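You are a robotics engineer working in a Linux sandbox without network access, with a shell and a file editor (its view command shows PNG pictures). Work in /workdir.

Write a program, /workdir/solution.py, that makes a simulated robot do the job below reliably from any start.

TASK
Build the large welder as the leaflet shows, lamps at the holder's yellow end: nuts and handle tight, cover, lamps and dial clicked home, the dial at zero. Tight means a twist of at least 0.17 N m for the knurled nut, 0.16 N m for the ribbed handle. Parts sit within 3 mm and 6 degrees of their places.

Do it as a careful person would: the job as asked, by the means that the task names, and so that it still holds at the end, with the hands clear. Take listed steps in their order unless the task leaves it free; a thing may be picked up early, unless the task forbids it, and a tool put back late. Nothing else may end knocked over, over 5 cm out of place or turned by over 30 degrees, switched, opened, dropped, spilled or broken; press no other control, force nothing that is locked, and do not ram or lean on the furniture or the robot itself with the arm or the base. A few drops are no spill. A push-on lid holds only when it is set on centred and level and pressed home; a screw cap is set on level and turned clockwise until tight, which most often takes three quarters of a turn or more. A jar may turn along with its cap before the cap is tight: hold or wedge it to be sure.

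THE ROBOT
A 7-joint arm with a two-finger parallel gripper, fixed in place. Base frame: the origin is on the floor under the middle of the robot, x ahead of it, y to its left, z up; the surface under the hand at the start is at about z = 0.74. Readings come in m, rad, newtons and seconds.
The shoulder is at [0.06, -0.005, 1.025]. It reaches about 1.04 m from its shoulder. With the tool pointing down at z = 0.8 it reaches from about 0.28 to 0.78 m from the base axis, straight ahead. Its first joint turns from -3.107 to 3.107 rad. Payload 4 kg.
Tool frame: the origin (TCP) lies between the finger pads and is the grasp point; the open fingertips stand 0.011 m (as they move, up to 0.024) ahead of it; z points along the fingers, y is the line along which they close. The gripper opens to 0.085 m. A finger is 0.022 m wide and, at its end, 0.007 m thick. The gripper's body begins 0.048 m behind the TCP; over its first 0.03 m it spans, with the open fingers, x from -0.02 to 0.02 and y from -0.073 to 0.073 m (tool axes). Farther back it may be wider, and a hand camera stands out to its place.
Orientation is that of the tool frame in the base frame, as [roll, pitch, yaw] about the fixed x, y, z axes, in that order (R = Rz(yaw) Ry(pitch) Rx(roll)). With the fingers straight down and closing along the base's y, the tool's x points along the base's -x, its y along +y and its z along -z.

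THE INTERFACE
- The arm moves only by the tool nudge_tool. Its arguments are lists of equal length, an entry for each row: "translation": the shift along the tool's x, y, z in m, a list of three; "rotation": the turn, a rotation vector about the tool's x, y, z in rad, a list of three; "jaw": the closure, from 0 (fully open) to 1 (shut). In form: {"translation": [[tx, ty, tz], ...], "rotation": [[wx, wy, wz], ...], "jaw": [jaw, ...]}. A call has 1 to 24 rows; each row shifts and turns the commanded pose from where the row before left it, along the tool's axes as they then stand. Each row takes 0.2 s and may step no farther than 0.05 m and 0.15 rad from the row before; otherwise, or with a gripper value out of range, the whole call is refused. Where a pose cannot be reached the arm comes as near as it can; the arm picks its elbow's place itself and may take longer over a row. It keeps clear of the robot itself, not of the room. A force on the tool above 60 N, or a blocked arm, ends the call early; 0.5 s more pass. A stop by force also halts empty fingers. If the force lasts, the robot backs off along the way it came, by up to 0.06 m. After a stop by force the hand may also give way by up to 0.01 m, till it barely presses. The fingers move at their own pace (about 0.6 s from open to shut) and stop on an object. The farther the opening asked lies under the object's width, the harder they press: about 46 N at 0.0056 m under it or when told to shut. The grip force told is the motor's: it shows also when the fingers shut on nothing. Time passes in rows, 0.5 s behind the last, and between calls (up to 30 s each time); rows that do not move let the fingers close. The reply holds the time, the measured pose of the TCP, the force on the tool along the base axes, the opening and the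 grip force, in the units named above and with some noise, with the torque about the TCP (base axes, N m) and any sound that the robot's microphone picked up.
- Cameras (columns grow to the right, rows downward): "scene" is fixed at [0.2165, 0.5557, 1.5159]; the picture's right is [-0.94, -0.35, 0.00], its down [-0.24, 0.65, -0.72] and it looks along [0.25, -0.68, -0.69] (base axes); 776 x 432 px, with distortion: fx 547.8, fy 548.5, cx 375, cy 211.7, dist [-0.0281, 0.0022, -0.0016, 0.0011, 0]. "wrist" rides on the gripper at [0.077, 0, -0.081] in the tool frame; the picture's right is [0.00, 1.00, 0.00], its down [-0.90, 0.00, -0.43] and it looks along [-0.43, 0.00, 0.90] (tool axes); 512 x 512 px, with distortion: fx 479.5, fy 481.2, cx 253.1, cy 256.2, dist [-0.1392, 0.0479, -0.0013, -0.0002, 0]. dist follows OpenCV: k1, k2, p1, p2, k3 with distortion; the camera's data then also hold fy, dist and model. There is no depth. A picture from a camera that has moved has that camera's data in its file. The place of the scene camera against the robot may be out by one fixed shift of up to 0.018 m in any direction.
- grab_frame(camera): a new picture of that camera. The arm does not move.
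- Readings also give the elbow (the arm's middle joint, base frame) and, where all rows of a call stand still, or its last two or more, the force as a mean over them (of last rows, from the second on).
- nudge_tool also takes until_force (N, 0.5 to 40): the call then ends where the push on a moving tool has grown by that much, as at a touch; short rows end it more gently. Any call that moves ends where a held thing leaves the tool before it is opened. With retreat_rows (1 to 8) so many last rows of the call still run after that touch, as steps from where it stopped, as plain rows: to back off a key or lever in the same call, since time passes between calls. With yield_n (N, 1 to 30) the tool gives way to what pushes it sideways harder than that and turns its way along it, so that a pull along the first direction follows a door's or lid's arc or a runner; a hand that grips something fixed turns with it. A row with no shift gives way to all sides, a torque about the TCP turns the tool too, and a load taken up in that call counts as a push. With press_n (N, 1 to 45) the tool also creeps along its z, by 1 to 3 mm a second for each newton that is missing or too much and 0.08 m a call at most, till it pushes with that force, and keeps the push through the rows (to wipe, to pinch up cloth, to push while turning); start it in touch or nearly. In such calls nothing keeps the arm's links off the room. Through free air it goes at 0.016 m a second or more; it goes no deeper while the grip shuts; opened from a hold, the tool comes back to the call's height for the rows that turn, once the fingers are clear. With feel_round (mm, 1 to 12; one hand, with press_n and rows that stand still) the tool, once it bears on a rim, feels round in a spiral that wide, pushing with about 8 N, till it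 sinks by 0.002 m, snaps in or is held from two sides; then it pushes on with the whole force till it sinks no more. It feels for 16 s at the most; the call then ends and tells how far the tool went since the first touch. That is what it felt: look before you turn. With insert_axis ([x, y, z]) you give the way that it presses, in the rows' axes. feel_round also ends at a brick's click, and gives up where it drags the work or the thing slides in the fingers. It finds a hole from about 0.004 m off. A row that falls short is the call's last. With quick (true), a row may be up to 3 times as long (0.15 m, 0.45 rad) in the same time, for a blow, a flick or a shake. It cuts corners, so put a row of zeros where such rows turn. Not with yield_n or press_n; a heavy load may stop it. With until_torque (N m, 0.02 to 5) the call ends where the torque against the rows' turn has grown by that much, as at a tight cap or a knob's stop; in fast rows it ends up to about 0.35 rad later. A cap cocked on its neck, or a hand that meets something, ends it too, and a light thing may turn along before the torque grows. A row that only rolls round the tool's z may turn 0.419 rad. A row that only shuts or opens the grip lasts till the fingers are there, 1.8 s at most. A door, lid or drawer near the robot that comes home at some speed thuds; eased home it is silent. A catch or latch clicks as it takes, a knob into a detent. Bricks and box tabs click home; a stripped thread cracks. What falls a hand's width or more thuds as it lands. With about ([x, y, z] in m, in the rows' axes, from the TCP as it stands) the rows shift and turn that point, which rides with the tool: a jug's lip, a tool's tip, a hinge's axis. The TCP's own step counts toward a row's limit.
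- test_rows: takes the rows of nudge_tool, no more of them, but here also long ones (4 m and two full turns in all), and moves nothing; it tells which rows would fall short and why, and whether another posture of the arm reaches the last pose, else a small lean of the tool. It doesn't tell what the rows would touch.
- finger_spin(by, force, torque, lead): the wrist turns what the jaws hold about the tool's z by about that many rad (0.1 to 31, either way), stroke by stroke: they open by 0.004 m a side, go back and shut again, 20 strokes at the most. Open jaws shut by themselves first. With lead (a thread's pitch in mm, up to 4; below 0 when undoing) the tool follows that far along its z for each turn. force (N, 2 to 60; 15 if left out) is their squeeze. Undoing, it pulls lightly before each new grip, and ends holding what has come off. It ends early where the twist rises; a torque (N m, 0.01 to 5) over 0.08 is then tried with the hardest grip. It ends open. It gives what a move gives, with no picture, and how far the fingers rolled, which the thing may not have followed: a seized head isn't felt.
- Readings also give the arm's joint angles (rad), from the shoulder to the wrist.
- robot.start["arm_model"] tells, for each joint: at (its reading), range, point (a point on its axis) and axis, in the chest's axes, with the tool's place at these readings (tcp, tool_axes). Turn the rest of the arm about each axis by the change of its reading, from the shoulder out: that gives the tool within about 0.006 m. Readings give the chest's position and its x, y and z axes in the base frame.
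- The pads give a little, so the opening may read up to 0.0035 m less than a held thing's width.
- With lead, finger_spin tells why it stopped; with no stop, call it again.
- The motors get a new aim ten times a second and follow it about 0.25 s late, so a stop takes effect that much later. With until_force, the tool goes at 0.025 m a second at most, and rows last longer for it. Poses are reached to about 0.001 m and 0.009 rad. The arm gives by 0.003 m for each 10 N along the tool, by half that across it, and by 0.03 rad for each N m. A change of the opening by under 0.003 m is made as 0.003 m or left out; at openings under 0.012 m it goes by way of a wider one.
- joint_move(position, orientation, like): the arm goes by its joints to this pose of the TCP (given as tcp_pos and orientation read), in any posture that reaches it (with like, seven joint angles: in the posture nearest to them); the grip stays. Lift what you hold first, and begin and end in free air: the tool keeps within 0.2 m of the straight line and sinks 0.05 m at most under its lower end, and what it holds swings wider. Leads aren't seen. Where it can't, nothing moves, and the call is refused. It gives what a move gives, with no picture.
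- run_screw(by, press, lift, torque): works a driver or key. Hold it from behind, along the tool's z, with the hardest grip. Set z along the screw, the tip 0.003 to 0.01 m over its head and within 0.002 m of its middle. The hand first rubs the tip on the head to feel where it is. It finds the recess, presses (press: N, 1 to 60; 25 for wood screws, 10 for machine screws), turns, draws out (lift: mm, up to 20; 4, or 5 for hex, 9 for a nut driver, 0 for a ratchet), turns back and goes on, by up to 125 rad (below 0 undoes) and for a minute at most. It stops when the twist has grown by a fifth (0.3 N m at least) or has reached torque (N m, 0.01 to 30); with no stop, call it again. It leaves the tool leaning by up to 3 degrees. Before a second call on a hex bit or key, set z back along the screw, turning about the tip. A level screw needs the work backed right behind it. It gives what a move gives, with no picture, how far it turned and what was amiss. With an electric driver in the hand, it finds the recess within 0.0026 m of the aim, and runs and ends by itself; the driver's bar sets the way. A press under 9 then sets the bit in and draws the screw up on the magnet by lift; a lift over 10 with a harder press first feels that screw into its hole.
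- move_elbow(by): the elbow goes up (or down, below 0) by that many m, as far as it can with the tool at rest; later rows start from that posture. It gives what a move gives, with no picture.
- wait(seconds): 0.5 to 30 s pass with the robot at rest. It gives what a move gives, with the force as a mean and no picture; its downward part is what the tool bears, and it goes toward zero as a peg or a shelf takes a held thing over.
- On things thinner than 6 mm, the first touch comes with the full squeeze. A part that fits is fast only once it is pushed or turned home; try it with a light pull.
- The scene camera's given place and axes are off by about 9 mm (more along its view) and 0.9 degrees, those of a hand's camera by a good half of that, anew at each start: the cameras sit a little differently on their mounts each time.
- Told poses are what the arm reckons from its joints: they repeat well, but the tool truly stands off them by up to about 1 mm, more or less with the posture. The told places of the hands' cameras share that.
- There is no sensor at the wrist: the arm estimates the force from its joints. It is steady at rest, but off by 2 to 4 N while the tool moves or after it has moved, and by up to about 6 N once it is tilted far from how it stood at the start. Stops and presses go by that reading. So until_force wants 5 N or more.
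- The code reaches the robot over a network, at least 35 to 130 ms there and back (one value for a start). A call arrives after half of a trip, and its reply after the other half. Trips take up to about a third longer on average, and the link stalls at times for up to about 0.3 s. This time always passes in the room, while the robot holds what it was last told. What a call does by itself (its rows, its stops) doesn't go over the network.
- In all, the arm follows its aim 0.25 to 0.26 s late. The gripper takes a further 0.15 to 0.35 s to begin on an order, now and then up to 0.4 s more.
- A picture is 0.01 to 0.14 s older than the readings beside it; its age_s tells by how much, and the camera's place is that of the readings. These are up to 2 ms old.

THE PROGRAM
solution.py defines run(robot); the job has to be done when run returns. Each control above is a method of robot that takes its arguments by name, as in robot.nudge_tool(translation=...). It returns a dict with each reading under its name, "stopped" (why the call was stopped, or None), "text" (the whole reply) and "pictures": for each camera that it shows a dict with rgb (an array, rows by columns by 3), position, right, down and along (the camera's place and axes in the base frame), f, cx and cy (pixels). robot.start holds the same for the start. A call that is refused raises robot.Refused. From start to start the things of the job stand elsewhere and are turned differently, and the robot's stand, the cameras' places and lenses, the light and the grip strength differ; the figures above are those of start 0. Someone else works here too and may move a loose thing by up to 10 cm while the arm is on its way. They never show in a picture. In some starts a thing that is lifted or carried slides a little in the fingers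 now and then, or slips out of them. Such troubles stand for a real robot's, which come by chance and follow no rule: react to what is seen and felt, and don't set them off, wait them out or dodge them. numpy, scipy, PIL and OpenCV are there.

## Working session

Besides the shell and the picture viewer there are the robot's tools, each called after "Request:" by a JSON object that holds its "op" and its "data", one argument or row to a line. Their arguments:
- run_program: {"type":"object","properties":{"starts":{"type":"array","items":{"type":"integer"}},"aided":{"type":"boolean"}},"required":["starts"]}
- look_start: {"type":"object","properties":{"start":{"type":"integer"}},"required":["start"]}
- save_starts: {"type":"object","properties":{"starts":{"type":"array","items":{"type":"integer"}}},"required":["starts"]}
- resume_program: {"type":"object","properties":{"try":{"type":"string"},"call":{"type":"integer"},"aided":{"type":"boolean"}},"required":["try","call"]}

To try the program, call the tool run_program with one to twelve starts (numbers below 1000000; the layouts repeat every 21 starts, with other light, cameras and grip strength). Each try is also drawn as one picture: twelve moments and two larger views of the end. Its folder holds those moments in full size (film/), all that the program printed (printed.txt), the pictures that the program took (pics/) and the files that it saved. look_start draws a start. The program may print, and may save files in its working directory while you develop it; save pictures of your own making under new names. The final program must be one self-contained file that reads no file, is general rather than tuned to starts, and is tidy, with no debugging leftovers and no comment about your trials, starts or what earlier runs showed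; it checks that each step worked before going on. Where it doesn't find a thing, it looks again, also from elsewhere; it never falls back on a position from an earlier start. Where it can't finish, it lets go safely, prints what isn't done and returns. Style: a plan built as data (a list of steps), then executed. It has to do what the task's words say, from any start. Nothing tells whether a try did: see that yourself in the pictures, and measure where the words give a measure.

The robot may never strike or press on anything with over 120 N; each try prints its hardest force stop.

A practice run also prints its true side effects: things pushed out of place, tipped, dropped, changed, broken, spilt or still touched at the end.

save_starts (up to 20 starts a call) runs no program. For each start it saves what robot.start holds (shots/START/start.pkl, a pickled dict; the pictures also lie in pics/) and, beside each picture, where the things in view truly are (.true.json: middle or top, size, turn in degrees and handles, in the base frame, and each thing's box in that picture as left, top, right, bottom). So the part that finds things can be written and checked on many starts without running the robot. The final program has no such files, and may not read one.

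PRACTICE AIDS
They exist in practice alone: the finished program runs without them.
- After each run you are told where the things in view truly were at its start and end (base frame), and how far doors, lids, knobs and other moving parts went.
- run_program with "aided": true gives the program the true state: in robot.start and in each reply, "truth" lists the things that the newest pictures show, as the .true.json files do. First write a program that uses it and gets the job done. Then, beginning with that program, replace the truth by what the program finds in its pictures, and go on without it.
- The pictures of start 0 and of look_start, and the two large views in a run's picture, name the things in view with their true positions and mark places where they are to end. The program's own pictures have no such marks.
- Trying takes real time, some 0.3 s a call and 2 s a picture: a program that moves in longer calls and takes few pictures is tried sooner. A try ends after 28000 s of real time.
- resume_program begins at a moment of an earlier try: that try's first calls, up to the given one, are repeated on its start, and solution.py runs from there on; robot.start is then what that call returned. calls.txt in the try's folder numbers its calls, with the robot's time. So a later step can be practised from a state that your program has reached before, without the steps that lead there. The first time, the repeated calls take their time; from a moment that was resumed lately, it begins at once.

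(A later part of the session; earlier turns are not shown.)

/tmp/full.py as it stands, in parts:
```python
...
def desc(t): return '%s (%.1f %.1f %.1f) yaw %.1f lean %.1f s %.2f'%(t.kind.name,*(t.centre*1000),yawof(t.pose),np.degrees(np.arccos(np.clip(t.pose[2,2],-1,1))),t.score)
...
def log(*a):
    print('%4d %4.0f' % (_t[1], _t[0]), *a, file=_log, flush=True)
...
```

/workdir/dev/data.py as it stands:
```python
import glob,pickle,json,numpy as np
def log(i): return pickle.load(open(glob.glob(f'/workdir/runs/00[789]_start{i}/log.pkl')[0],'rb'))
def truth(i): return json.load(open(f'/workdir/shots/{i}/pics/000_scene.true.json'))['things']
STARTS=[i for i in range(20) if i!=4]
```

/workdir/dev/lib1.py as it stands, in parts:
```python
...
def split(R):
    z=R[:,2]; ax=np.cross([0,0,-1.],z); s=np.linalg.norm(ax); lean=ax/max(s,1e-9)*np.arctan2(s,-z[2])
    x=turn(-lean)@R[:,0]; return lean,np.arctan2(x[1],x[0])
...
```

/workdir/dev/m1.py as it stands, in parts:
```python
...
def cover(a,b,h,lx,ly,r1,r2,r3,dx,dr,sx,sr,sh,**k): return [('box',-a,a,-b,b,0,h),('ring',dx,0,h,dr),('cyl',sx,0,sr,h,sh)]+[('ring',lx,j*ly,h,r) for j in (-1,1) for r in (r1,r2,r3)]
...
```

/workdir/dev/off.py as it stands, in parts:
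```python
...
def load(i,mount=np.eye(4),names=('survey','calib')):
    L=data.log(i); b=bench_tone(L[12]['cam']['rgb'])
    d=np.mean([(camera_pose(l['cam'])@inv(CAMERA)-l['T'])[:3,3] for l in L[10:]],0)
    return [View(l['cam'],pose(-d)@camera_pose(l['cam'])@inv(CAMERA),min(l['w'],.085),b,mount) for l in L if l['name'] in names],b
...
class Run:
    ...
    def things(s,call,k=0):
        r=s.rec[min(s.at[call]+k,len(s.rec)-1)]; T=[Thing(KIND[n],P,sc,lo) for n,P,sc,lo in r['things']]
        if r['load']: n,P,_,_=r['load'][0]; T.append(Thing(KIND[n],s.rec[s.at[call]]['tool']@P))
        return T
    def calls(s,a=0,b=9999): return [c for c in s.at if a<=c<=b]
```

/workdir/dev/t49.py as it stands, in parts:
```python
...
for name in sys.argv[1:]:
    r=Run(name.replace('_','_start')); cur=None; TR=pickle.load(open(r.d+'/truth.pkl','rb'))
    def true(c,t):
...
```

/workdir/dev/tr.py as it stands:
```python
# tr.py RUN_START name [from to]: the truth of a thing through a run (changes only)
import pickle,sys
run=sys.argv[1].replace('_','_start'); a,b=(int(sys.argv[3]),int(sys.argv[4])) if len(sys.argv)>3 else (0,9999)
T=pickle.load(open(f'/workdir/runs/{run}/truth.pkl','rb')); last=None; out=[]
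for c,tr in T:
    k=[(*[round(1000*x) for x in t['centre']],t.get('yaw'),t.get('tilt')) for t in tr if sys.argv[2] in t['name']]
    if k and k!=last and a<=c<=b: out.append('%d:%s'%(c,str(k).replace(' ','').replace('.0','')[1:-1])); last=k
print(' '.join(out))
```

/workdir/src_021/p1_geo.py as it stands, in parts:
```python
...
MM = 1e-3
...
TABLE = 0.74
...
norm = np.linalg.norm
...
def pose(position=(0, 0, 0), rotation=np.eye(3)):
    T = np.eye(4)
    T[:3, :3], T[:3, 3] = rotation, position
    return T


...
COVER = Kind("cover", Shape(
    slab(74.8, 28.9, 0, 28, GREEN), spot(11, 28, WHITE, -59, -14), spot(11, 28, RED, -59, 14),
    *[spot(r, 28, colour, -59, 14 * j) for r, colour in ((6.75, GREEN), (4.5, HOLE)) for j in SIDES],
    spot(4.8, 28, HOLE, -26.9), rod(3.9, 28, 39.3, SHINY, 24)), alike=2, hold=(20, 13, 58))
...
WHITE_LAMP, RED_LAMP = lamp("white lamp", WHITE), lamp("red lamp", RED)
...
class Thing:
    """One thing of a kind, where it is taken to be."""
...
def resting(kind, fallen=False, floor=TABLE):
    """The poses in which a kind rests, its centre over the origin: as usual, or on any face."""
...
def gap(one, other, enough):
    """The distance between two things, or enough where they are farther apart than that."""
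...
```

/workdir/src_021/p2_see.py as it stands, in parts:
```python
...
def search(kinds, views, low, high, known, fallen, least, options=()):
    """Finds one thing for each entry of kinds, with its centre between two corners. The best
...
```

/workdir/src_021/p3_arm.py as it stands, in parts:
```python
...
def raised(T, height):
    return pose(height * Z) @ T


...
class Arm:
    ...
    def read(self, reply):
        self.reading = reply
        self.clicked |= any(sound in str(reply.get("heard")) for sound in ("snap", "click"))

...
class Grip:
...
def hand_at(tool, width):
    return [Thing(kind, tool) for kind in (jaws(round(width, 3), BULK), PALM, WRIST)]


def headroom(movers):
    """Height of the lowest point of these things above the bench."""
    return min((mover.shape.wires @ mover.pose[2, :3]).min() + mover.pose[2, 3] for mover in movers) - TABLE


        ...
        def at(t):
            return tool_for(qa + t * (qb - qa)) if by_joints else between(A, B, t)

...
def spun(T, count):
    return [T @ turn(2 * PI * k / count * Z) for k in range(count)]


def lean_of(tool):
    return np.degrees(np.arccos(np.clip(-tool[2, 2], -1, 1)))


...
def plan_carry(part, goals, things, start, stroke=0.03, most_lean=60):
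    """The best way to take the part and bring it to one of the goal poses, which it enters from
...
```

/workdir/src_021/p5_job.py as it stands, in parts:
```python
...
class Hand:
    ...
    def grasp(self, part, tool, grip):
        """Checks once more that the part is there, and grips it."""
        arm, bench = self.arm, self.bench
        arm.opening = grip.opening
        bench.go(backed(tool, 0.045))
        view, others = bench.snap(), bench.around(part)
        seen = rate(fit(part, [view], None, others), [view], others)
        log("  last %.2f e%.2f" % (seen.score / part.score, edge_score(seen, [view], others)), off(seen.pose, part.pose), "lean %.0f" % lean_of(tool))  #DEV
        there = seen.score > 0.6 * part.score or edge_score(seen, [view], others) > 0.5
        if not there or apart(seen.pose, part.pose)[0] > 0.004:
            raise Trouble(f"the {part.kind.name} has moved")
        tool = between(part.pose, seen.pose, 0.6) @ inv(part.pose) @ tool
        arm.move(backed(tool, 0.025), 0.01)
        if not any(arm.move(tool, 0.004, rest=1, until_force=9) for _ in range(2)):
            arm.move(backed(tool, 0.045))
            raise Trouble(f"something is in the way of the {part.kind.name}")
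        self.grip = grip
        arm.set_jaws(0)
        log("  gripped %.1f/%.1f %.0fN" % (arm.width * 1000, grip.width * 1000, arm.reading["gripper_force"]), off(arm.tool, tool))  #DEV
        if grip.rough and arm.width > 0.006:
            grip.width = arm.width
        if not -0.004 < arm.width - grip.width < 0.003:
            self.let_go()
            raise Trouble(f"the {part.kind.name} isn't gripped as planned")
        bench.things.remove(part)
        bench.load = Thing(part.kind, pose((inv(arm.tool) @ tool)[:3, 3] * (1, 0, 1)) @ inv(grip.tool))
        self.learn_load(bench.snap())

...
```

```bash
cd /workdir; awk '/== handle/{f=1} f' runs/021_start27/log.txt | cut -c1-170 | head -50; cd dev; python3 tr.py 021_32 nut 400 470 | cut -c1-900;  python3 tr.py 021_54 nut 367 395 | cut -c1-600
```

```text
 625 1421 == handle cpu 195 [-0.19, 0.69, 0.11, 1.03, -0.03, 1.57, 0.29]
 629 1427   seen handle (599.1 -537.2 756.1) yaw 56.0 lean 90.0 s 0.86 [0.1 0.3 0.0 | 0 0 -1] [86.3 45.4]
 629 1427   STAGE handle (410.1 -320.2 786.5) yaw -120.0 lean 0.0 s 0.00 
 631 1433   last 0.94 e0.71 [-0.2 -0.1 0.0 | -0 -0 1] lean 33
 634 1437   gripped 33.7/33.8 50N [0.2 -0.3 -0.2 | -2 1 -1]
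 635 1437   hand [0.4 -0.0 0.0 | -0 -0 -0] skew [ 0.2 -0.  -0.3] e 0.71
 637 1440   STOP stopped in row 4: the held thing left the tool; the commanded pose is  [202.4 -186.9 98.4 | -1437 655 -260] [ 0.3 -1.  -0.5]
 637 1440   TROUBLE the hand was stopped on its way
 643 1452   seen handle (597.9 -537.1 756.8) yaw 179.7 lean 90.0 s 0.00 [92.9 -0.2 0.0 | -0 -0 3136] [0. 0.]
 643 1452   SOUGHT handle (714.2 -619.5 756.2) yaw 55.0 lean 90.0 s 0.82
 647 1459   seen handle (714.0 -619.5 756.1) yaw 54.6 lean 90.0 s 0.86 [-0.4 0.1 -0.0 | 0 0 -7] [85.9 45. ]
 648 1463   UNWIND [-1.   0.7 -0.5  1.3 -1.8 -0.3  2. ]
 655 1478   seen handle (714.2 -619.5 756.3) yaw 54.8 lean 90.0 s 0.85 [0.2 -0.1 0.2 | 0 0 2] [85.4 45.4]
 655 1478   TROUBLE the handle can't be gripped where it is
 660 1489   seen handle (714.1 -619.3 755.9) yaw 54.7 lean 90.0 s 0.86 [-0.1 0.2 -0.2 | 0 0 -1] [85.6 43.1]
 660 1489   TROUBLE the handle can't be gripped where it is
 665 1499   seen handle (714.2 -619.4 756.0) yaw 54.6 lean 90.0 s 0.86 [0.1 -0.0 -0.1 | 0 0 -1] [85.9 45.6]
 665 1499   TROUBLE the handle can't be gripped where it is
 670 1510   seen handle (714.0 -619.5 756.2) yaw 54.7 lean 90.0 s 0.85 [-0.1 -0.2 0.1 | 0 -0 2] [85.5 43.6]
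 670 1510   TROUBLE the handle can't be gripped where it is
 671 1517 END cpu 213
400:(370,-371,746,-75,0),(550,-133,872,79,0) 408:(370,-371,747,-75,0),(550,-133,872,79,0) 410:(370,-371,777,-75,0),(550,-133,872,79,0) 411:(308,-379,750,-2,90),(550,-133,872,79,0) 430:(308,-379,751,-1,90),(550,-133,872,79,0) 432:(308,-379,781,-1,90),(550,-133,872,79,0) 433:(370,-369,765,41,179),(550,-133,872,79,0) 435:(370,-370,752,41,179),(550,-133,872,79,0) 436:(370,-370,747,41,179),(550,-133,872,79,0) 437:(370,-370,746,41,180),(550,-133,872,79,0) 448:(370,-371,747,41,179),(550,-133,872,79,0) 450:(371,-371,777,41,179),(550,-133,872,79,0) 451:(551,-246,899,56,179),(550,-133,872,79,0) 453:(551,-246,892,56,179),(550,-133,872,79,0) 455:(551,-245,887,56,179),(550,-133,872,79,0) 456:(551,-246,873,56,180),(550,-133,872,79,0) 458:(550,-246,872,-148,180),(550,-133,872,83,0) 459:(550,-246,872,31,180),(550,-134,872,85,0) 460:(551,-246,872,-149,180),(550,-134,872,85,0) 461:(550,-245,872,30,180),(5
367:(600,-184,872,-166,0),(449,-574,746,-62,0) 376:(600,-184,872,-166,0),(449,-574,747,-62,0) 378:(600,-184,872,-166,0),(449,-574,777,-62,0) 379:(600,-184,872,-166,0),(600,-296,900,-32,0) 381:(600,-184,872,-166,0),(600,-295,892,-32,0) 383:(600,-184,872,-166,0),(601,-296,887,-32,0) 384:(600,-184,872,-166,0),(601,-296,878,-30,0) 386:(600,-184,872,-166,0),(600,-296,876,150,0) 387:(599,-185,872,-165,0),(599,-297,873,-30,0) 388:(600,-185,872,-164,0),(600,-297,872,-47,0)
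```

```bash
cd /workdir; awk '/== white lamp/{f=1} f' runs/021_start54/log.txt | grep -v -E "gripped|  hand|last" | cut -c1-150 | head -60
```

```text
 518 1189 == white lamp cpu 95 [-0.37, 0.95, 0.01, 0.52, 0.04, 1.81, 0.39]
 522 1194   seen white lamp (761.2 -166.3 747.1) yaw -45.5 lean 90.0 s 0.64 [0.1 -0.1 0.4 | 0 -0 -14] [64.1 10.1]
 522 1194   STAGE white lamp (519.7 -19.3 747.8) yaw 60.0 lean 90.0 s 0.00 
 531 1224   SLID? [0.6 -0.0 0.6 | -0 76 -0] e 0.55 was 0.58
 533 1227   down -0.1 [0.1 -0.5 -0.1 | -1 -6 0] [-0.5  0.2  6.3]
 539 1237   seen white lamp (522.2 -21.6 747.8) yaw 59.5 lean 89.9 s 0.62 [2.2 -1.7 1.1 | 0 0 -8] [62.2  8.5]
 539 1237   STAGE white lamp (519.7 -19.3 747.8) yaw 60.0 lean 90.0 s 0.00 
 550 1267   down -1.0 [-0.5 0.4 -1.0 | -0 -1 -0] [0.3 0.5 3.6]
 556 1277   seen white lamp (518.9 -17.7 747.8) yaw 62.3 lean 90.0 s 0.27 [0.1 0.9 1.1 | -0 -0 41] [36.3  7.1]
 556 1277   SOUGHT white lamp (515.5 -15.9 747.6) yaw 58.1 lean 90.0 s 0.60
 556 1277   STAGE white lamp (519.7 -19.3 747.8) yaw 60.0 lean 90.0 s 0.00 
 567 1307   down -1.1 [0.7 0.3 -1.1 | 2 -0 -2] [ 1.1 -0.3  1.6]
 573 1317   seen white lamp (519.7 -17.9 747.9) yaw 57.8 lean 89.9 s 0.60 [-1.1 1.3 1.2 | -0 -0 -35] [60.7  8.4]
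 573 1317   STAGE white lamp (519.7 -19.3 747.8) yaw 60.0 lean 90.0 s 0.00 
 584 1346   down -1.7 [0.4 -0.3 -1.7 | 1 1 5] [ 0.6 -0.6  1.5]
 590 1356   seen white lamp (520.3 -18.8 747.4) yaw 60.1 lean 90.0 s 0.61 [0.2 0.8 0.8 | 0 -0 -3] [60.9  8.6]
 590 1356   STAGE white lamp (519.7 -19.3 747.8) yaw 60.0 lean 90.0 s 0.00 
 601 1385   down -1.1 [0.1 -0.1 -1.1 | 0 1 2] [ 0.6 -0.4  4.2]
 607 1395   seen white lamp (520.3 -18.9 747.3) yaw 59.8 lean 90.0 s 0.63 [0.4 0.5 0.6 | -0 -0 -5] [63.3  8.5]
 607 1395   STAGE white lamp (519.7 -19.3 747.8) yaw 60.0 lean 90.0 s 0.00 
 618 1424   down -1.1 [0.0 -0.2 -1.1 | -0 -0 2] [ 0.  -0.7  1. ]
 624 1434   seen white lamp (519.8 -19.0 747.1) yaw 59.8 lean 90.0 s 0.64 [0.0 0.6 0.4 | 0 0 -5] [63.9  8.8]
 624 1434   STAGE white lamp (519.7 -19.3 747.8) yaw 60.0 lean 90.0 s 0.00 
 635 1464   down -1.3 [0.2 -0.1 -1.3 | -0 -0 -0] [ 0.5 -0.2  1.3]
 641 1474   seen white lamp (520.5 -18.6 747.7) yaw 59.5 lean 90.0 s 0.64 [0.5 0.9 1.0 | -0 -0 -9] [64.2  8.9]
 641 1474   STAGE white lamp (519.7 -19.3 747.8) yaw 60.0 lean 90.0 s 0.00 
 652 1503   down -1.4 [0.1 -0.4 -1.4 | -0 -1 4] [ 0.  -1.7  1.4]
 658 1513   seen white lamp (520.2 -18.7 747.1) yaw 60.5 lean 90.0 s 0.62 [0.4 1.0 0.4 | 0 -0 5] [62.6  8.6]
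 658 1513   STAGE white lamp (519.7 -19.3 747.8) yaw 60.0 lean 90.0 s 0.00 
 669 1541   down -1.1 [0.1 0.2 -1.1 | 0 0 -0] [1.2 0.1 2.9]
 675 1551   seen white lamp (519.7 -18.8 747.1) yaw 59.4 lean 90.0 s 0.62 [-0.2 0.5 0.4 | -0 -0 -11] [61.9  8.6]
 675 1551   STAGE white lamp (519.7 -19.3 747.8) yaw 60.0 lean 90.0 s 0.00 
 686 1580   down -1.0 [0.0 -0.0 -1.0 | -2 2 4] [-0.9 -0.2  2.6]
 692 1590   seen white lamp (520.3 -18.9 747.2) yaw 59.8 lean 90.2 s 0.64 [0.6 0.6 0.5 | 0 -0 -7] [63.5  8.7]
 692 1590   STAGE white lamp (519.7 -19.3 747.8) yaw 60.0 lean 90.0 s 0.00 
 703 1618   down -1.4 [0.3 -0.1 -1.4 | -4 1 -0] [ 1.  -1.2  2. ]
 709 1628   seen white lamp (520.4 -18.6 747.1) yaw 59.6 lean 90.2 s 0.66 [0.3 0.9 0.4 | -0 -0 -6] [65.4  8.8]
 709 1628   STAGE white lamp (519.7 -19.3 747.8) yaw 60.0 lean 90.0 s 0.00 
 720 1659   down -1.3 [0.4 0.3 -1.3 | -1 3 -4] [-0.2 -0.2  2.2]
 723 1665 END cpu 297
```

```bash
cd /workdir; cat > dev/slips.py <<'E'
import glob,re,collections
G=collections.Counter(); S=collections.Counter(); per=[]
for d in sorted(glob.glob('/workdir/runs/01[5678]_*')+glob.glob('/workdir/runs/02[1-9]_*')+glob.glob('/workdir/runs/03*')):
    step='prep'; n=0; g=0; ev=[]
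    try: L=open(d+'/log.txt').read().splitlines()
    except: continue
    for l in L:
        m=re.search(r'== (.*?) cpu',l)
        if m: step=m.group(1).replace('first ','').replace('second ','')
        if 'gripped' in l and 'TROUBLE' not in l: G[step]+=1; g+=1; t0=int(l.split()[1])
        if 'left the tool' in l and 'STOP' in l: S[step]+=1; ev.append('%s+%ds'%(step,int(l.split()[1])-t0))
    per.append((d[-11:],g,ev))
for k in G: print(k,S[k],'/',G[k])
for p in per:
    if p[2]: print(p)
print(len(per))
E
python3 dev/slips.py
```

```text
plate 0 / 29
probe 1 / 30
heater 2 / 63
ceramic spacer 0 / 58
heat shield 1 / 30
short spacer 1 / 60
flange 4 / 32
nut 6 / 89
thermostat 0 / 27
cooler 1 / 34
cover 0 / 20
dial 1 / 24
white lamp 0 / 49
red lamp 0 / 34
handle 1 / 43
prep 0 / 7
('/015_start0', 11, ['flange+4s', 'flange+6s'])
('015_start11', 26, ['heater+2s'])
('/015_start3', 16, ['heater+4s'])
('018_start28', 17, ['flange+4s', 'nut+4s'])
('021_start24', 18, ['short spacer+5s', 'nut+3s'])
('021_start25', 17, ['nut+5s'])
('021_start27', 24, ['dial+5s', 'handle+3s'])
('021_start32', 21, ['nut+3s', 'nut+5s', 'nut+3s'])
('021_start35', 24, ['cooler+4s'])
('021_start52', 24, ['probe+3s'])
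('021_start54', 30, ['heat shield+3s'])
('021_start59', 24, ['flange+2s'])
43
```

```bash
cd /workdir; ls -l --time-style=full-iso runs/021_*/log.txt runs/021_*/film.png | awk '{print $7,$9}' | sort | cut -c1-8,19-
```

```text
00:00:00 runs/021_start24/film.png
00:00:00 runs/021_start25/film.png
00:00:00 runs/021_start27/film.png
00:00:00 runs/021_start29/film.png
00:00:00 runs/021_start32/film.png
00:00:00 runs/021_start34/film.png
00:00:00 runs/021_start35/film.png
00:00:00 runs/021_start40/film.png
00:00:00 runs/021_start44/film.png
00:00:00 runs/021_start52/film.png
00:00:00 runs/021_start54/film.png
00:00:00 runs/021_start59/film.png
05:04:56 runs/021_start52/log.txt
05:08:15 runs/021_start27/log.txt
05:08:44 runs/021_start59/log.txt
05:11:48 runs/021_start34/log.txt
05:12:08 runs/021_start35/log.txt
05:14:53 runs/021_start54/log.txt
05:16:14 runs/021_start29/log.txt
05:21:04 runs/021_start44/log.txt
05:23:10 runs/021_start40/log.txt
05:57:04 runs/021_start32/log.txt
06:12:20 runs/021_start25/log.txt
06:19:58 runs/021_start24/log.txt
```

```bash
cd /workdir; cat dev/off.py; cat dev/sim.py; cat dev/mkstate.py
```

```text
import sys,pickle,time,os
def log(*a): print(*a)
def record(*a): pass
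def mark(*a): pass
for f in ('p1_geo','p2_see','p3_arm','p4_bench','p5_job'):
    if os.path.exists(f'/workdir/src/{f}.py'): exec(compile(open(f'/workdir/src/{f}.py').read(),f'/workdir/src/{f}.py','exec'))
import data
from data import truth,STARTS
cv2.setNumThreads(1)
np.set_printoptions(precision=2,suppress=True,linewidth=170)
COL=np.array([(120,150,170),(200,60,20),(0,200,255),(0,200,0),(0,0,255),(0,0,0),(255,255,255),(200,150,200),(20,70,130)],np.uint8)
KINDS=(HOLDER,)+sum(GROUPS,())
KIND={k.name:k for k in KINDS+(STAND,)}
def load(i,mount=np.eye(4),names=('survey','calib')):
    L=data.log(i); b=bench_tone(L[12]['cam']['rgb'])
    d=np.mean([(camera_pose(l['cam'])@inv(CAMERA)-l['T'])[:3,3] for l in L[10:]],0)
    return [View(l['cam'],pose(-d)@camera_pose(l['cam'])@inv(CAMERA),min(l['w'],.085),b,mount) for l in L if l['name'] in names],b
exec(open('/workdir/dev/draw.py').read())
def sheet(ims,n=4,name='a.png'):
    while len(ims)%n: ims=ims+[ims[0]*0]
    cv2.imwrite('/workdir/view/'+name,np.vstack([np.hstack(ims[i:i+n]) for i in range(0,len(ims),n)]))
import glob,json
class Run:
    def __init__(s,name):
        s.d='/workdir/runs/'+name; s.rec=pickle.load(open(s.d+'/rec.pkl','rb'))
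        s.files=[f for f in sorted(glob.glob(s.d+'/pics/*_wrist.png'),key=lambda f:int(os.path.basename(f).split('_')[0])) if '/000_' not in f]
        s.at={r['n'][1]:i for i,r in enumerate(s.rec)}
    def view(s,call,mount=None):
        r=s.rec[s.at[call]]; f=s.files[r['n'][0]-1]; p=json.load(open(f[:-3]+'json')); p['rgb']=cv2.imread(f)[:,:,::-1].copy()
        return View(p,r['tool'],r['width'],r['tone'],(r['mount'] if r['things'] else s.rec[-1]['mount']) if mount is None else mount)
    def things(s,call,k=0):
        r=s.rec[min(s.at[call]+k,len(s.rec)-1)]; T=[Thing(KIND[n],P,sc,lo) for n,P,sc,lo in r['things']]
        if r['load']: n,P,_,_=r['load'][0]; T.append(Thing(KIND[n],s.rec[s.at[call]]['tool']@P))
        return T
    def calls(s,a=0,b=9999): return [c for c in s.at if a<=c<=b]
# planning-only run of the whole job on known layouts: python3 sim.py [-v] starts
import off as O
from off import *
V='-v' in sys.argv
def layout(i):
    th=[Thing(KIND[n],T,.7) for n,T,s in pickle.load(open(f'found{i}.pkl','rb'))]
    for t in th:
        t.loose=bool(t.kind.hold)
        if t.loose and .004<headroom([t]) and floats(t,[o for o in th if o is not t]): t.pose=raised(t.pose,-headroom([t]))
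    return th
class Rob:
    Refused=KeyError
    def __init__(s): s.T=tool_for([0,.1,0,1.6,0,1.4,0]); s.w=.085; s.rows=0; s.q=joints_for(s.T); s.start=s.reply()
    def reply(s,**k): return dict(tcp_pos=s.T[:3,3],orientation=Rotation.from_matrix(s.T[:3,:3]).as_euler('xyz'),gripper_width=s.w,gripper_force=40,wrist_force=[0,0,0],wrist_torque=0,stopped=None,text='',**{'joint angles':s.q,'fingers rolled':0})|k
    def nudge_tool(s,translation,rotation,jaw,**k):
        for t,r in zip(translation,rotation):
            assert norm(t)<=.05 and norm(r)<=.15
            s.T=s.T@pose(t)@turn(r); s.rows+=1
            q=joints_for(s.T,-.02,s.q); s.q=s.q if q is None else q
            if joints_for(s.T,-.02) is None and not getattr(s,'bad',0)==s.rows-1: out.append('UNREACH')
            if joints_for(s.T,-.02) is None: s.bad=s.rows
        s.w=OPEN*(1-jaw[-1]); h=s.job.hand
        if jaw[-1]==1 and h.grip and not s.pressing: s.w=h.grip.width
        return s.reply(heard='snap' if k.get('press_n',0)>12 else None)
    def wait(s,**k): return s.reply()
    def finger_spin(s,**k): return s.reply(stopped='torque asked')
class VW:
    def __init__(s,a): s.tool=a.tool; s.width=a.width; s.pose=s.tool@CAMERA
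O.fit=lambda t,*a,**k: Thing(t.kind,t.pose)
def _rate(t,*a): t.score=.7; return t
O.rate=_rate; O.settle=lambda t,*a,**k:Thing(t.kind,t.pose,.7); O.edge_score=lambda *a:.7
Bench.snap=lambda s:VW(s.arm); Bench.refresh=lambda s,v,p,r:setattr(p,'score',.7); Bench.take_stock=lambda s,v:[setattr(t,'score',.7) for t in s.things]; Bench.photograph=lambda s:(0,0,0); Bench.develop=lambda *a:0
_click=Job.click
def click(s,*a):
    s.arm.robot.pressing=True; r=_click(s,*a); s.arm.robot.pressing=False; return r
Job.click=click
out=[]; cur=['']
def lg(*a):
    s=' '.join(map(str,a)).strip()
    if s.startswith('TROUBLE'): m=cur[0]+':!'+s[8:]; m in out or out.append(m)
    elif s.startswith('STAGE'): out.append(cur[0]+':stage'+'R'*('ROUGH' in s)+('('+s[6:10]+')' if s[6:10] not in cur[0] else ''))
    elif V and s.startswith('last') and not s.endswith(' 0'): out.append(cur[0]+':'+s.split()[-1])
O.log=lg
def simulate(th,steps=PLAN):
    r=Rob(); r.pressing=False; job=r.job=Job(r); job.bench.things=th; job.bench.holder=th[0]; job.fitted['holder']=th[0]
    cur[0]='room'; job.persist(job.make_room,np.eye(4))
    for st in steps:
        cur[0]=st.name.replace('second ','2').replace('first ','1')[:7]
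        try: job.carry_out(st)
        except Trouble as e:
            p=[t for t in job.bench.things if t.kind is st.kind and t.loose]; out.append('FAIL '+(desc(p[0])[:-7] if p else ''))
            if not p: break
            p[0].pose=job.seat(st); p[0].loose=False; job.fitted[st.name]=p[0]
    try: job.withdraw()
    except Trouble as e: out.append('WITHDRAW '+str(e))
    return job
if __name__=='__main__':
    for i in [int(a) for a in sys.argv[1:] if a!='-v']:
        out.clear(); t0=time.time(); job=simulate(layout(i)); print(i,'%.0fs'%(time.time()-t0),job.arm.robot.rows,'; '.join(out),flush=True)
# mkstate.py RUN_START stateCall call [clicked] [steps=n]: a state with the things as recorded just after call
from off import *
r=Run(sys.argv[1].replace('_','_start')); S=pickle.load(open(r.d+'/state_%s.pkl'%sys.argv[2],'rb')); c=int(sys.argv[3])
if c!=S['call']:
    q=r.rec[r.at[c]+1]; old=S['things']; S['things']=q['things']; S['aim']=r.rec[r.at[c]]['tool']; S['call']=c
    S['fitted']={k:min([j for j,t in enumerate(q['things']) if t[0]==old[i][0]],key=lambda j:norm(q['things'][j][1]-old[i][1])) for k,i in S['fitted'].items()}
for a in sys.argv[4:]: S[a.split('=')[0]]=int((a+'=1').split('=')[1])
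pickle.dump(S,open('/workdir/dev/state.pkl','wb')); open('/workdir/dev/resume.txt','w').write('/workdir/dev/state.pkl')
```

```bash
cd /workdir/dev; export OMP_NUM_THREADS=1 OPENBLAS_NUM_THREADS=1; cat > t53.py <<'E'
from off import *
r=Run('021_start54'); c=max(r.calls(0,607)); T=r.things(c,1)
S=pickle.load(open(r.d+'/state_518.pkl','rb'))
lampT=[t for t in T if t.kind is WHITE_LAMP][0]; cover=[t for t in T if t.kind is COVER][0]
print(desc(lampT), T[0].pose[2,3])
others=[t for t in T if t is not lampT]
goals=spun(cover.pose@pose(np.array((-59,-14,18.9))*MM),24)
start=r.rec[r.at[c]]['tool']
rest=[Tt@resting(WHITE_LAMP)[0] for Tt in spun(pose((.5197,-.0193,0)),12)]
for k,R in enumerate(rest):
    o=[]
    for dz in (0,-.0004,-.0008,-.0015):
        p=plan_carry(Thing(WHITE_LAMP,raised(R,dz)),goals,others,start,.019,60)
        o.append(None if p is None else '%d/%d d%.1f'%(lean_of(p[0]),lean_of(p[2]@p[1].tool),headroom(hand_at(p[0],p[1].width)[:2])*1000))
    print(k*30,o)
E
python3 t53.py; for s in 27 29 34 35 40 44 52 59; do awk '/== handle/{f=1} f' ../runs/021_start$s/log.txt | grep -E "down|spin" | tail -4 | cut -c1-70 | tr '\n' '|'; echo; done
```

```text
white lamp (520.3 -18.9 746.7) yaw 59.8 lean 90.0 s 0.63 0.73915177722336
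0 [None, None, None, None]
30 [None, None, None, None]
60 ['59/30 d2.0', '59/30 d1.6', '59/30 d1.2', None]
90 ['59/30 d2.0', '59/30 d1.6', '59/30 d1.2', None]
120 [None, None, None, None]
150 [None, None, None, None]
180 [None, None, None, None]
210 [None, None, None, None]
240 [None, None, None, None]
270 [None, None, None, None]
300 [None, None, None, None]
330 [None, None, None, None]

 618 1385   down 1.6 [-0.5 -1.0 1.6 | 0 0 -0] [-2.8  4.3  5.8]| 638 1416   down 4.7 [0.8 -0.1 4.7 | -0 3 0] [ 1.5  0.9 -0.6]| 640 1481   spin 15.708  0.9596 [-0.1, -0.15, -0.03]| 641 1508   spin 2.513 the twist at the wrist rose to the torque asked|
 604 1349   down -0.8 [0.2 0.4 -0.8 | 2 1 -3] [0.  1.8 3.7]| 626 1385   down 4.5 [0.7 0.1 4.5 | 2 -0 -1] [1.1 3.1 0.6]| 628 1450   spin 16.057  0.9595 [-0.13, -0.03, 0.34]| 629 1476   spin 2.496 the twist at the wrist rose to the torque asked|
 678 1563   down 0.1 [-0.1 0.3 0.1 | 2 0 -0] [1.3 2.  6.8]| 698 1595   down 4.5 [0.0 -0.2 4.5 | -1 0 -2] [1.6 0.5 0.7]| 700 1659   spin 16.057  0.9588 [0.02, 0.24, -0.31]| 701 1686   spin 2.513 the twist at the wrist rose to the torque asked|
 668 1505   down 1.7 [0.5 -0.3 1.7 | 0 2 -1] [-1.3  2.7  7.8]| 688 1535   down 4.3 [0.4 -0.3 4.3 | 1 2 -2] [0.3 3.1 2.6]| 690 1600   spin 15.708  0.9584 [-0.39, -0.02, -0.09]| 691 1627   spin 2.496 the twist at the wrist rose to the torque asked|
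 656 1446   down 2.1 [0.7 -0.1 2.1 | -2 -1 2] [-2.  -1.2  5.7]| 676 1477   down 4.6 [0.4 -0.3 4.6 | 2 -0 -1] [ 0.5 -1.6  0.4]| 678 1541   spin 15.708  0.9583 [0.03, -0.11, -0.01]| 679 1569   spin 2.496 the twist at the wrist rose to the torque asked|
 628 1396   down 0.1 [0.3 -0.1 0.1 | 0 1 -1] [-0.9  0.2  5.5]| 650 1432   down 4.3 [-0.0 -0.3 4.3 | -1 2 -1] [ 1.  -1.3  3.5]| 652 1496   spin 16.057  0.9595 [0.47, 0.01, 0.12]| 653 1523   spin 2.496 the twist at the wrist rose to the torque asked|
 625 1392   down 0.4 [0.1 -0.2 0.4 | -4 -1 -4] [-0.8  1.2  4.3]| 646 1424   down 4.4 [0.2 -0.2 4.4 | -4 4 -1] [-1.1 -2.1 -0.9]| 648 1489   spin 15.708  0.9588 [0.27, 0.0, -0.02]| 649 1517   spin 2.356 the twist at the wrist rose to the torque asked|
```

```bash
cd /workdir; awk '/== cooler/{f=1} /== cover/{f=0} f' runs/021_start40/log.txt | cut -c1-160; echo;  awk '/== dial/{f=1} /== white/{f=0} f' runs/021_start40/log.txt | grep -E "down|press|touch|check|TROU|TURN|turned|seen|FELT|gripped|rebase"| cut -c1-160; cd dev; python3 tr.py 021_40 cooler | cut -c1-1200
```

```text
 378  944 == cooler cpu 86 [-0.12, 0.83, 0.08, 0.79, -0.03, 1.68, 0.18]
 382  950   seen cooler (750.4 -306.2 746.5) yaw 28.7 lean 0.0 s 0.87 [-0.2 -0.1 -0.4 | 0 0 1] [87.2 20.1 50.9 21.8]
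 384  960   last 0.98 e0.76 [-0.2 -0.1 0.0 | 0 0 -2] lean 15
 387  965   gripped 30.8/31.0 50N [-0.0 0.3 0.1 | 0 -1 -1]
 388  965   hand [-0.0 -0.1 0.0 | 0 0 0] skew [ 0.1  0.  -0.1] e 0.73
 391  972   hand [0.6 0.0 -1.0  e 0.75
 391  972   base [-0.0 0.0 0.0 | -0 -0 1]  arm [0.3 -0.1 0.0 | -3 2 2]
 393  973   hand [0.3 0.0 -0.6  e 0.76
 393  973   base [-0.1 -0.0 0.0 | -0 -0 0]  arm [-0.0 0.0 -0.3 | -0 -3 1]
 395  977   down 2.3 [-0.2 0.4 2.3 | 2 -3 -1] [-1.9  2.9  8.3]
 397  993   FELT [0.3 0.6 2.4 | -5 0 -6] [-1.9 -0.2  8. ] 
 402  997   hand [-0.0 -0.0 0.0  e 0.77
 402  997   base [-0.3 0.1 0.0 | 0 0 -1]  arm [0.1 -0.3 -0.0 | -2 0 4]
 404  999   hand [0.1 0.0 -0.1  e 0.77
 404  999   base [-0.3 0.2 0.0 | 0 0 -2]  arm [0.0 0.1 -0.4 | -2 1 5]
 407 1004   down 4.3 [3.8 -0.5 4.3 | 0 -24 -2] [-1.4  2.6  2.3]
 409 1021   FELT [3.8 -0.7 3.5 | -2 -31 10] [0.3 2.5 9.6] 
 414 1025   hand [0.4 0.0 -1.2  e 0.76
 414 1025   SLID? [0.3 0.0 -1.4 | -0 -8 0] e 0.76 was 0.77
 414 1025   base [-1.3 -0.1 0.0 | -0 0 -5] wide arm [-0.1 0.6 0.0 | -2 -4 3]
 416 1027   hand [0.2 0.0 -0.4  e 0.77
 416 1027   base [-1.1 -0.0 0.0 | -0 -0 -9] wide arm [0.3 0.4 -0.4 | -2 -5 1]
 419 1032   down 4.2 [0.2 0.2 4.2 | -3 1 1] [-1.   2.4  2.8]
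 421 1049   FELT [0.8 0.1 4.2 | -0 -5 14] [-2.5  5.3  9.2] 
 424 1051   TROUBLE the cooler doesn't go in
 428 1058   hand [0.0 0.1 0.0  e 0.72
 431 1062   down 1.6 [0.6 -0.2 1.6 | -0 -1 -2] [-1.3  3.   7. ]
 437 1070   seen cooler (500.8 150.6 746.6) yaw -90.1 lean 0.0 s 0.85 [0.1 0.7 -0.3 | 0 -0 0] [85.1 24.4 50.1 19.2]
 439 1079   last 1.00 e0.77 [-0.1 -0.1 0.0 | 0 0 -1] lean 0
 442 1084   gripped 30.8/31.0 49N [-0.5 -0.2 -0.2 | 0 -1 -5]
 443 1084   hand [0.3 -0.0 0.0 | -0 0 0] skew [ 0.2  0.  -0.3] e 0.75
 447 1091   hand [0.1 -0.0 -0.1  e 0.78
 447 1091   base [-0.2 0.2 0.0 | -0 0 -15] wide arm [-1.2 0.0 -0.2 | 1 0 -2]
 449 1092   hand [0.0 -0.0 -0.1  e 0.77
 449 1092   base [0.2 -0.1 0.0 | 0 -0 -16] wide arm [0.0 -0.1 -0.4 | 1 0 2]
 451 1096   down -0.1 [0.4 -0.3 -0.1 | -3 -2 1] [-0.8  2.9  6.8]
 458 1105   rebase plate [-0.2 0.1 0.0 | -0 0 -1]
 458 1105   rebase flange [0.7 -0.0 0.0 | -0 -0 -15]
 458 1105   rebase thermostat [0.1 -0.2 0.0 | 0 0 4]
 458 1105   check [90.4 81.1] [-0.2 0.6 1.4 | -0 0 -2]

 497 1178   seen dial (836.7 -387.6 748.0) yaw 81.2 lean 0.0 s 0.77 [-0.3 -0.4 0.1 | 0 0 4] 
 502 1187   gripped 26.0/25.6 49N [0.3 -0.3 -0.1 | 4 -3 -3]
 511 1202   down 1.8 [-0.5 0.1 1.8 | -2 0 -3] [-2.3  2.4  7.5]
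 516 1210   touch 0.7
 517 1211   press 15 0.5 [-1.2  1.8 15.6] 
 518 1213   press 25 -0.6 [-2.9  3.  24.1] 
 519 1214   press 35 -0.7 [-4.1  3.  35.8] 
 526 1222   rebase plate [0.3 -0.0 0.0 | -0 -0 -0]
 526 1222   rebase flange [0.2 0.0 0.0 | -0 0 -2]
 526 1222   rebase thermostat [0.0 0.0 0.0 | 0 -0 0]
 526 1222   rebase cover [-0.1 0.1 0.0 | 0 -0 -0]
 526 1222   check [65.8 80. ] [-0.5 -1.0 -0.5 | 0 -0 318]
 526 1222   TROUBLE the dial isn't in its place
 531 1231   seen dial (601.2 -62.2 902.1) yaw -71.3 lean 0.0 s 0.69 [-0.0 -0.1 0.6 | 0 0 13] 
 536 1247   gripped 25.6/25.6 48N [-0.4 -0.0 0.3 | 3 3 3]
 537 1247   TURN 0.3166366780702248
 538 1251   turned  [-0.36, 0.0, 0.06] 0.00020351721655753607
 542 1258   touch -0.5
 543 1260   press 15 -0.6 [-1.5  2.8 14.6] 
 549 1266   rebase plate [-0.1 0.3 0.0 | 0 -0 -3]
 549 1266   rebase flange [-0.4 0.1 0.0 | 0 0 2]
 549 1266   rebase thermostat [0.0 0.0 0.0 | -0 -0 0]
 549 1266   rebase cover [0.3 -0.1 0.0 | 0 0 -0]
 549 1266   check [64.8 80. ] [-0.3 -0.3 0.4 | 0 -0 9]
1:(751,-306,748,29,0) 387:(750,-306,748,29,0) 389:(750,-306,777,29,0) 390:(601,-107,893,-89,0) 392:(601,-106,884,-89,0) 394:(601,-106,879,-89,0) 395:(600,-105,875,-89,0) 397:(601,-105,875,-89,0) 399:(600,-103,881,-89,0) 401:(601,-106,891,-89,0) 403:(600,-106,883,-89,0) 405:(601,-106,879,-89,0) 406:(603,-105,877,-89,2) 407:(605,-106,877,-89,3) 409:(605,-106,877,-88,4) 411:(603,-106,883,-89,3) 413:(601,-105,893,-89,2) 415:(600,-106,883,-89,2) 417:(600,-106,879,-89,2) 418:(600,-106,877,-89,2) 421:(601,-106,876,-88,2) 423:(600,-107,882,-89,2) 425:(600,-107,941,-89,2) 426:(500,150,765,-90,1) 429:(500,150,753,-90,2) 430:(500,150,748,-90,2) 431:(501,150,748,-90,1) 432:(501,151,748,-90,0) 442:(500,151,748,-91,0) 444:(501,151,778,-90,0) 445:(599,-106,892,-89,0) 446:(600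,-106,892,-89,0) 448:(601,-106,884,-90,0) 450:(601,-106,881,-90,0) 451:(601,-106,873,-90,0) 476:(602,-106,873,-90,0) 478:(601,-106,873,-90,0) 482:(602,-106,873,-90,0) 483:(603,-106,874,-90,1) 484:(604,-106,874,-90,1) 485:(601,-106,873,-90,0) 511:(602,-106,873,-90,0) 513:(601,-106,873,-90,0) 517:(602,-106,873,-90,0) 518:(603,-106,874,-90,1) 520:(601,-106,873,-90,0) 543:(602,-106,873,-90,0) 544:(601,-106,873,-90,0) 589:(602,-10
```

```bash
cd /workdir/dev; export OMP_NUM_THREADS=1 OPENBLAS_NUM_THREADS=1; cat > t54.py <<'E'
# where the fingertips are against the work, and held part vs truth, per picture
from off import *
name,kind,a,b=sys.argv[1],sys.argv[2],int(sys.argv[3]),int(sys.argv[4])
r=Run(name.replace('_','_start')); TR=pickle.load(open(r.d+'/truth.pkl','rb'))
for c in r.calls(a,b):
    q=r.rec[r.at[c]]; T=r.things(c,1); t=[t for t in T if kind in t.kind.name]
    tr=[x for cc,X in TR if cc<=c for x in X if kind in x['name']][-1]
    t=min(t,key=lambda t:norm(t.centre-tr['centre']))
    H=hand_at(q['tool'],q['width']); fx=[o for o in T if not o.loose and o is not t]
    g=[(round(1000*min(gap(h,o,.01) for h in H),1),o.kind.name[:8]) for o in fx]
    print(c,'est',t.centre*1000,'true',np.array(tr['centre'])*1000,tr['yaw'],tr['tilt'],'lean %.0f'%lean_of(q['tool']),'tip %.1f'%(1000*(headroom(H)+TABLE)),sorted(g)[:2])
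E
python3 t54.py 021_40 cooler 382 453; python3 v.py 021_40:388,391,393,396,398,408 -s 400
```

```text
382 est [ 750.35 -306.18  746.91] true [ 751. -306.  748.] 29.0 0 lean 54 tip 781.4 [(10.0, 'cartridg'), (10.0, 'cartridg')]
384 est [ 740.41 -312.    789.9 ] true [ 751. -306.  748.] 29.0 0 lean 15 tip 788.5 [(10.0, 'cartridg'), (10.0, 'cartridg')]
388 est [ 750.18 -305.91  746.8 ] true [ 750. -306.  748.] 29.0 0 lean 15 tip 743.9 [(10.0, 'cartridg'), (10.0, 'cartridg')]
391 est [ 601.05 -106.97  893.14] true [ 601. -107.  893.] -89.0 0 lean 15 tip 889.0 [(10.0, 'cartridg'), (10.0, 'cartridg')]
393 est [ 600.98 -106.39  884.33] true [ 601. -106.  884.] -89.0 0 lean 15 tip 879.6 [(10.0, 'cartridg'), (10.0, 'cartridg')]
396 est [ 600.38 -105.79  875.27] true [ 600. -105.  875.] -89.0 0 lean 15 tip 870.6 [(np.float64(1.4), 'mounting'), (10.0, 'cartridg')]
398 est [ 600.88 -105.73  875.47] true [ 601. -105.  875.] -89.0 0 lean 15 tip 870.8 [(np.float64(1.7), 'mounting'), (10.0, 'cartridg')]
402 est [ 601.05 -106.76  891.88] true [ 601. -106.  891.] -89.0 0 lean 15 tip 887.3 [(10.0, 'cartridg'), (10.0, 'cartridg')]
404 est [ 600.6  -106.19  883.62] true [ 600. -106.  883.] -89.0 0 lean 15 tip 878.9 [(np.float64(9.6), 'mounting'), (10.0, 'cartridg')]
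408 est [ 604.82 -106.61  877.09] true [ 605. -106.  877.] -89.0 3 lean 15 tip 871.8 [(np.float64(2.6), 'mounting'), (10.0, 'cartridg')]
410 est [ 605.03 -106.77  876.24] true [ 605. -106.  877.] -88.0 4 lean 15 tip 870.8 [(np.float64(1.5), 'mounting'), (10.0, 'cartridg')]
414 est [ 600.99 -105.66  893.16] true [ 601. -105.  893.] -89.0 2 lean 15 tip 887.0 [(10.0, 'cartridg'), (10.0, 'cartridg')]
416 est [ 600.18 -106.2   883.78] true [ 600. -106.  883.] -89.0 2 lean 15 tip 877.2 [(np.float64(8.0), 'mounting'), (10.0, 'cartridg')]
420 est [ 600.02 -106.16  877.18] true [ 600. -106.  877.] -89.0 2 lean 15 tip 870.8 [(np.float64(1.5), 'mounting'), (10.0, 'cartridg')]
422 est [ 600.82 -106.14  877.15] true [ 601. -106.  876.] -88.0 2 lean 15 tip 870.7 [(np.float64(1.7), 'mounting'), (10.0, 'cartridg')]
428 est [500.69 149.9  746.93] true [500. 150. 765.] -90.0 1 lean 15 tip 759.4 [(10.0, 'cartridg'), (10.0, 'cartridg')]
435 est [500.69 149.9  746.93] true [501. 151. 748.] -90.0 0 lean 26 tip 807.5 [(10.0, 'cartridg'), (10.0, 'cartridg')]
437 est [500.79 150.6  746.93] true [501. 151. 748.] -90.0 0 lean 9 tip 814.3 [(10.0, 'cartridg'), (10.0, 'cartridg')]
439 est [500.25 151.13 791.7 ] true [501. 151. 748.] -90.0 0 lean 0 tip 790.8 [(10.0, 'cartridg'), (10.0, 'cartridg')]
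443 est [500.27 150.35 746.9 ] true [500. 151. 748.] -91.0 0 lean 0 tip 744.6 [(10.0, 'cartridg'), (10.0, 'cartridg')]
447 est [ 599.2  -106.27  891.6 ] true [ 600. -106.  892.] -89.0 0 lean 0 tip 889.2 [(10.0, 'cartridg'), (10.0, 'cartridg')]
449 est [ 600.71 -106.31  883.57] true [ 601. -106.  884.] -90.0 0 lean 0 tip 881.1 [(10.0, 'cartridg'), (10.0, 'cartridg')]
452 est [ 600.87 -106.28  872.91] true [ 601. -106.  873.] -90.0 0 lean 0 tip 870.2 [(np.float64(0.9), 'mounting'), (10.0, 'cartridg')]
```

View /workdir/view/a.png

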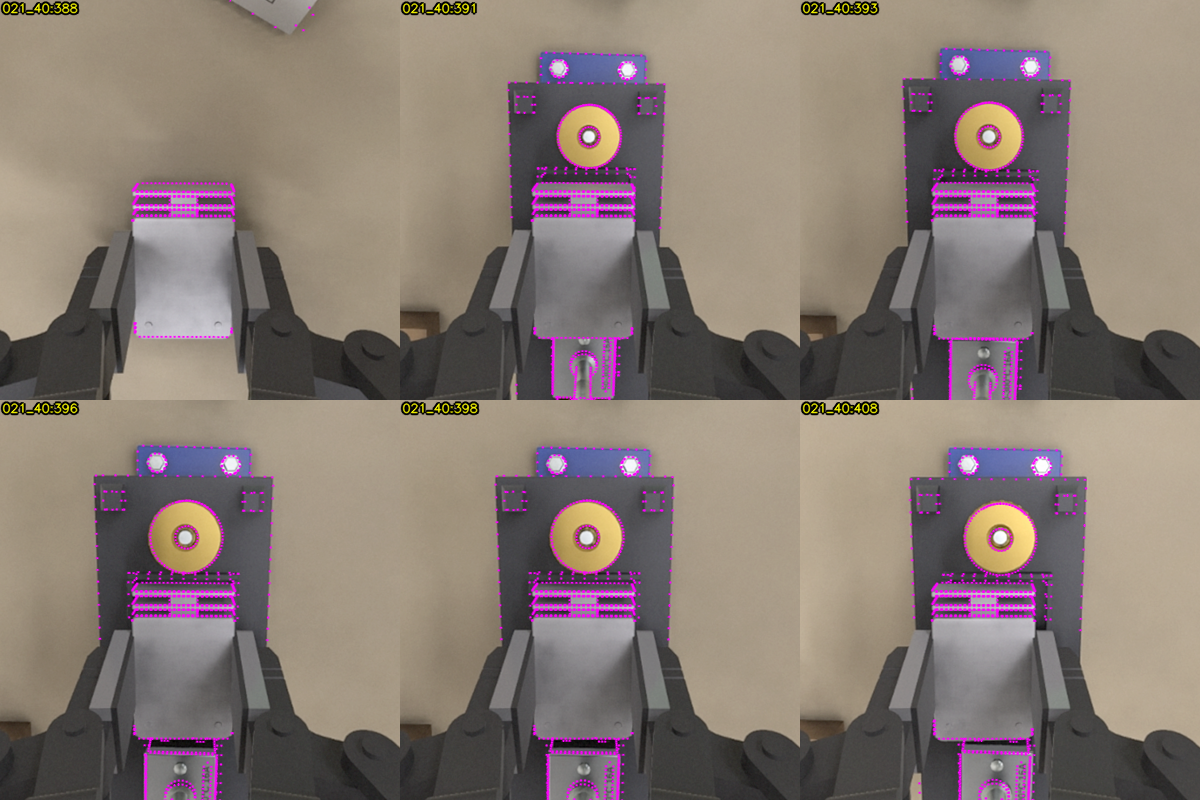

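```bash
cd /workdir; for s in 27 29 34 35 40 44 52 54 59; do echo -n "$s: "; awk '/== thermostat/{f=1} /== cover/{f=0} f' runs/021_start$s/log.txt | grep -E "down|FELT|==|check" | awk '{if($3=="=="){printf "%s: ",$4} else if($3=="down"){printf "d%s ",$4} else if($3=="FELT"){printf "F%s ",$6} else {printf "chk%s ",$(NF-4)}}'; echo; done;  awk '/== dial/{f=1} /== white/{f=0} f' runs/021_start40/log.txt | head -14 | cut -c1-160; cd dev;  python3 tr.py 021_40 dial | cut -c1-700; python3 v.py 021_40:497,499,503,506,512,523 -k dial -s 300
```

```text
27: thermostat: d3.1 F0.5 chk1.0 cooler: d0.7 F0.9 chk0.7 
29: thermostat: d1.4 F-0.1 chk0.8 cooler: d2.0 F2.2 d1.9 F1.9 chk1.1 
34: thermostat: d2.6 F-0.3 chk0.9 cooler: d0.1 chk1.1 
35: thermostat: d1.8 F0.9 chk2.5 cooler: d-0.1 chk1.5 
40: thermostat: d2.6 F0.2 chk1.1 cooler: d2.3 F2.4 d4.3 F3.5 d4.2 F4.2 d1.6 d-0.1 chk1.4 
44: thermostat: d2.8 F-0.1 chk1.0 cooler: d3.5 F3.5 d3.6 F3.4 d3.6 F3.2 d1.3 d0.4 chk1.2 
52: thermostat: d2.4 F-0.3 chk0.4 cooler: d-1.6 d0.2 chk0.5 
54: thermostat: d2.8 F0.3 chk1.2 cooler: d0.6 F0.8 chk1.1 
59: thermostat: d4.3 F-0.1 chk0.3 cooler: d0.4 chk1.4 
 492 1162 == dial cpu 110 [-0.13, 0.83, 0.03, 0.78, 0.01, 1.68, 0.16]
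 497 1178   seen dial (836.7 -387.6 748.0) yaw 81.2 lean 0.0 s 0.77 [-0.3 -0.4 0.1 | 0 0 4] 
 499 1182   last 1.03 e0.77 [0.3 0.1 0.0 | 0 0 2] lean 26
 502 1187   gripped 26.0/25.6 49N [0.3 -0.3 -0.1 | 4 -3 -3]
 503 1187   hand [-0.1 -0.1 0.0 | -3 -0 -13] skew [-2.6 -0.1  3.4] e 0.61
 507 1197   hand [0.1 0.0 0.3  e 0.60
 507 1197   base [0.2 0.1 0.0 | 0 -0 0]  arm [0.1 0.2 -0.5 | -1 -3 -1]
 509 1198   hand [0.0 -0.0 0.2  e 0.61
 509 1198   base [-0.0 0.0 0.0 | 0 -0 -0]  arm [0.1 -0.4 -0.4 | -0 -3 4]
 511 1202   down 1.8 [-0.5 0.1 1.8 | -2 0 -3] [-2.3  2.4  7.5]
 516 1210   touch 0.7
 517 1211   press 15 0.5 [-1.2  1.8 15.6] 
 518 1213   EXTRA heard snap
 518 1213   press 25 -0.6 [-2.9  3.  24.1] 
Traceback (most recent call last):
  File "/workdir/dev/v.py", line 11, in <module>
    v=r.view(c); T=r.things(c,1)
  File "/workdir/dev/off.py", line 29, in view
    r=s.rec[s.at[call]]; f=s.files[r['n'][0]-1]; p=json.load(open(f[:-3]+'json')); p['rgb']=cv2.imread(f)[:,:,::-1].copy()
            ~~~~^^^^^^
KeyError: 506
```

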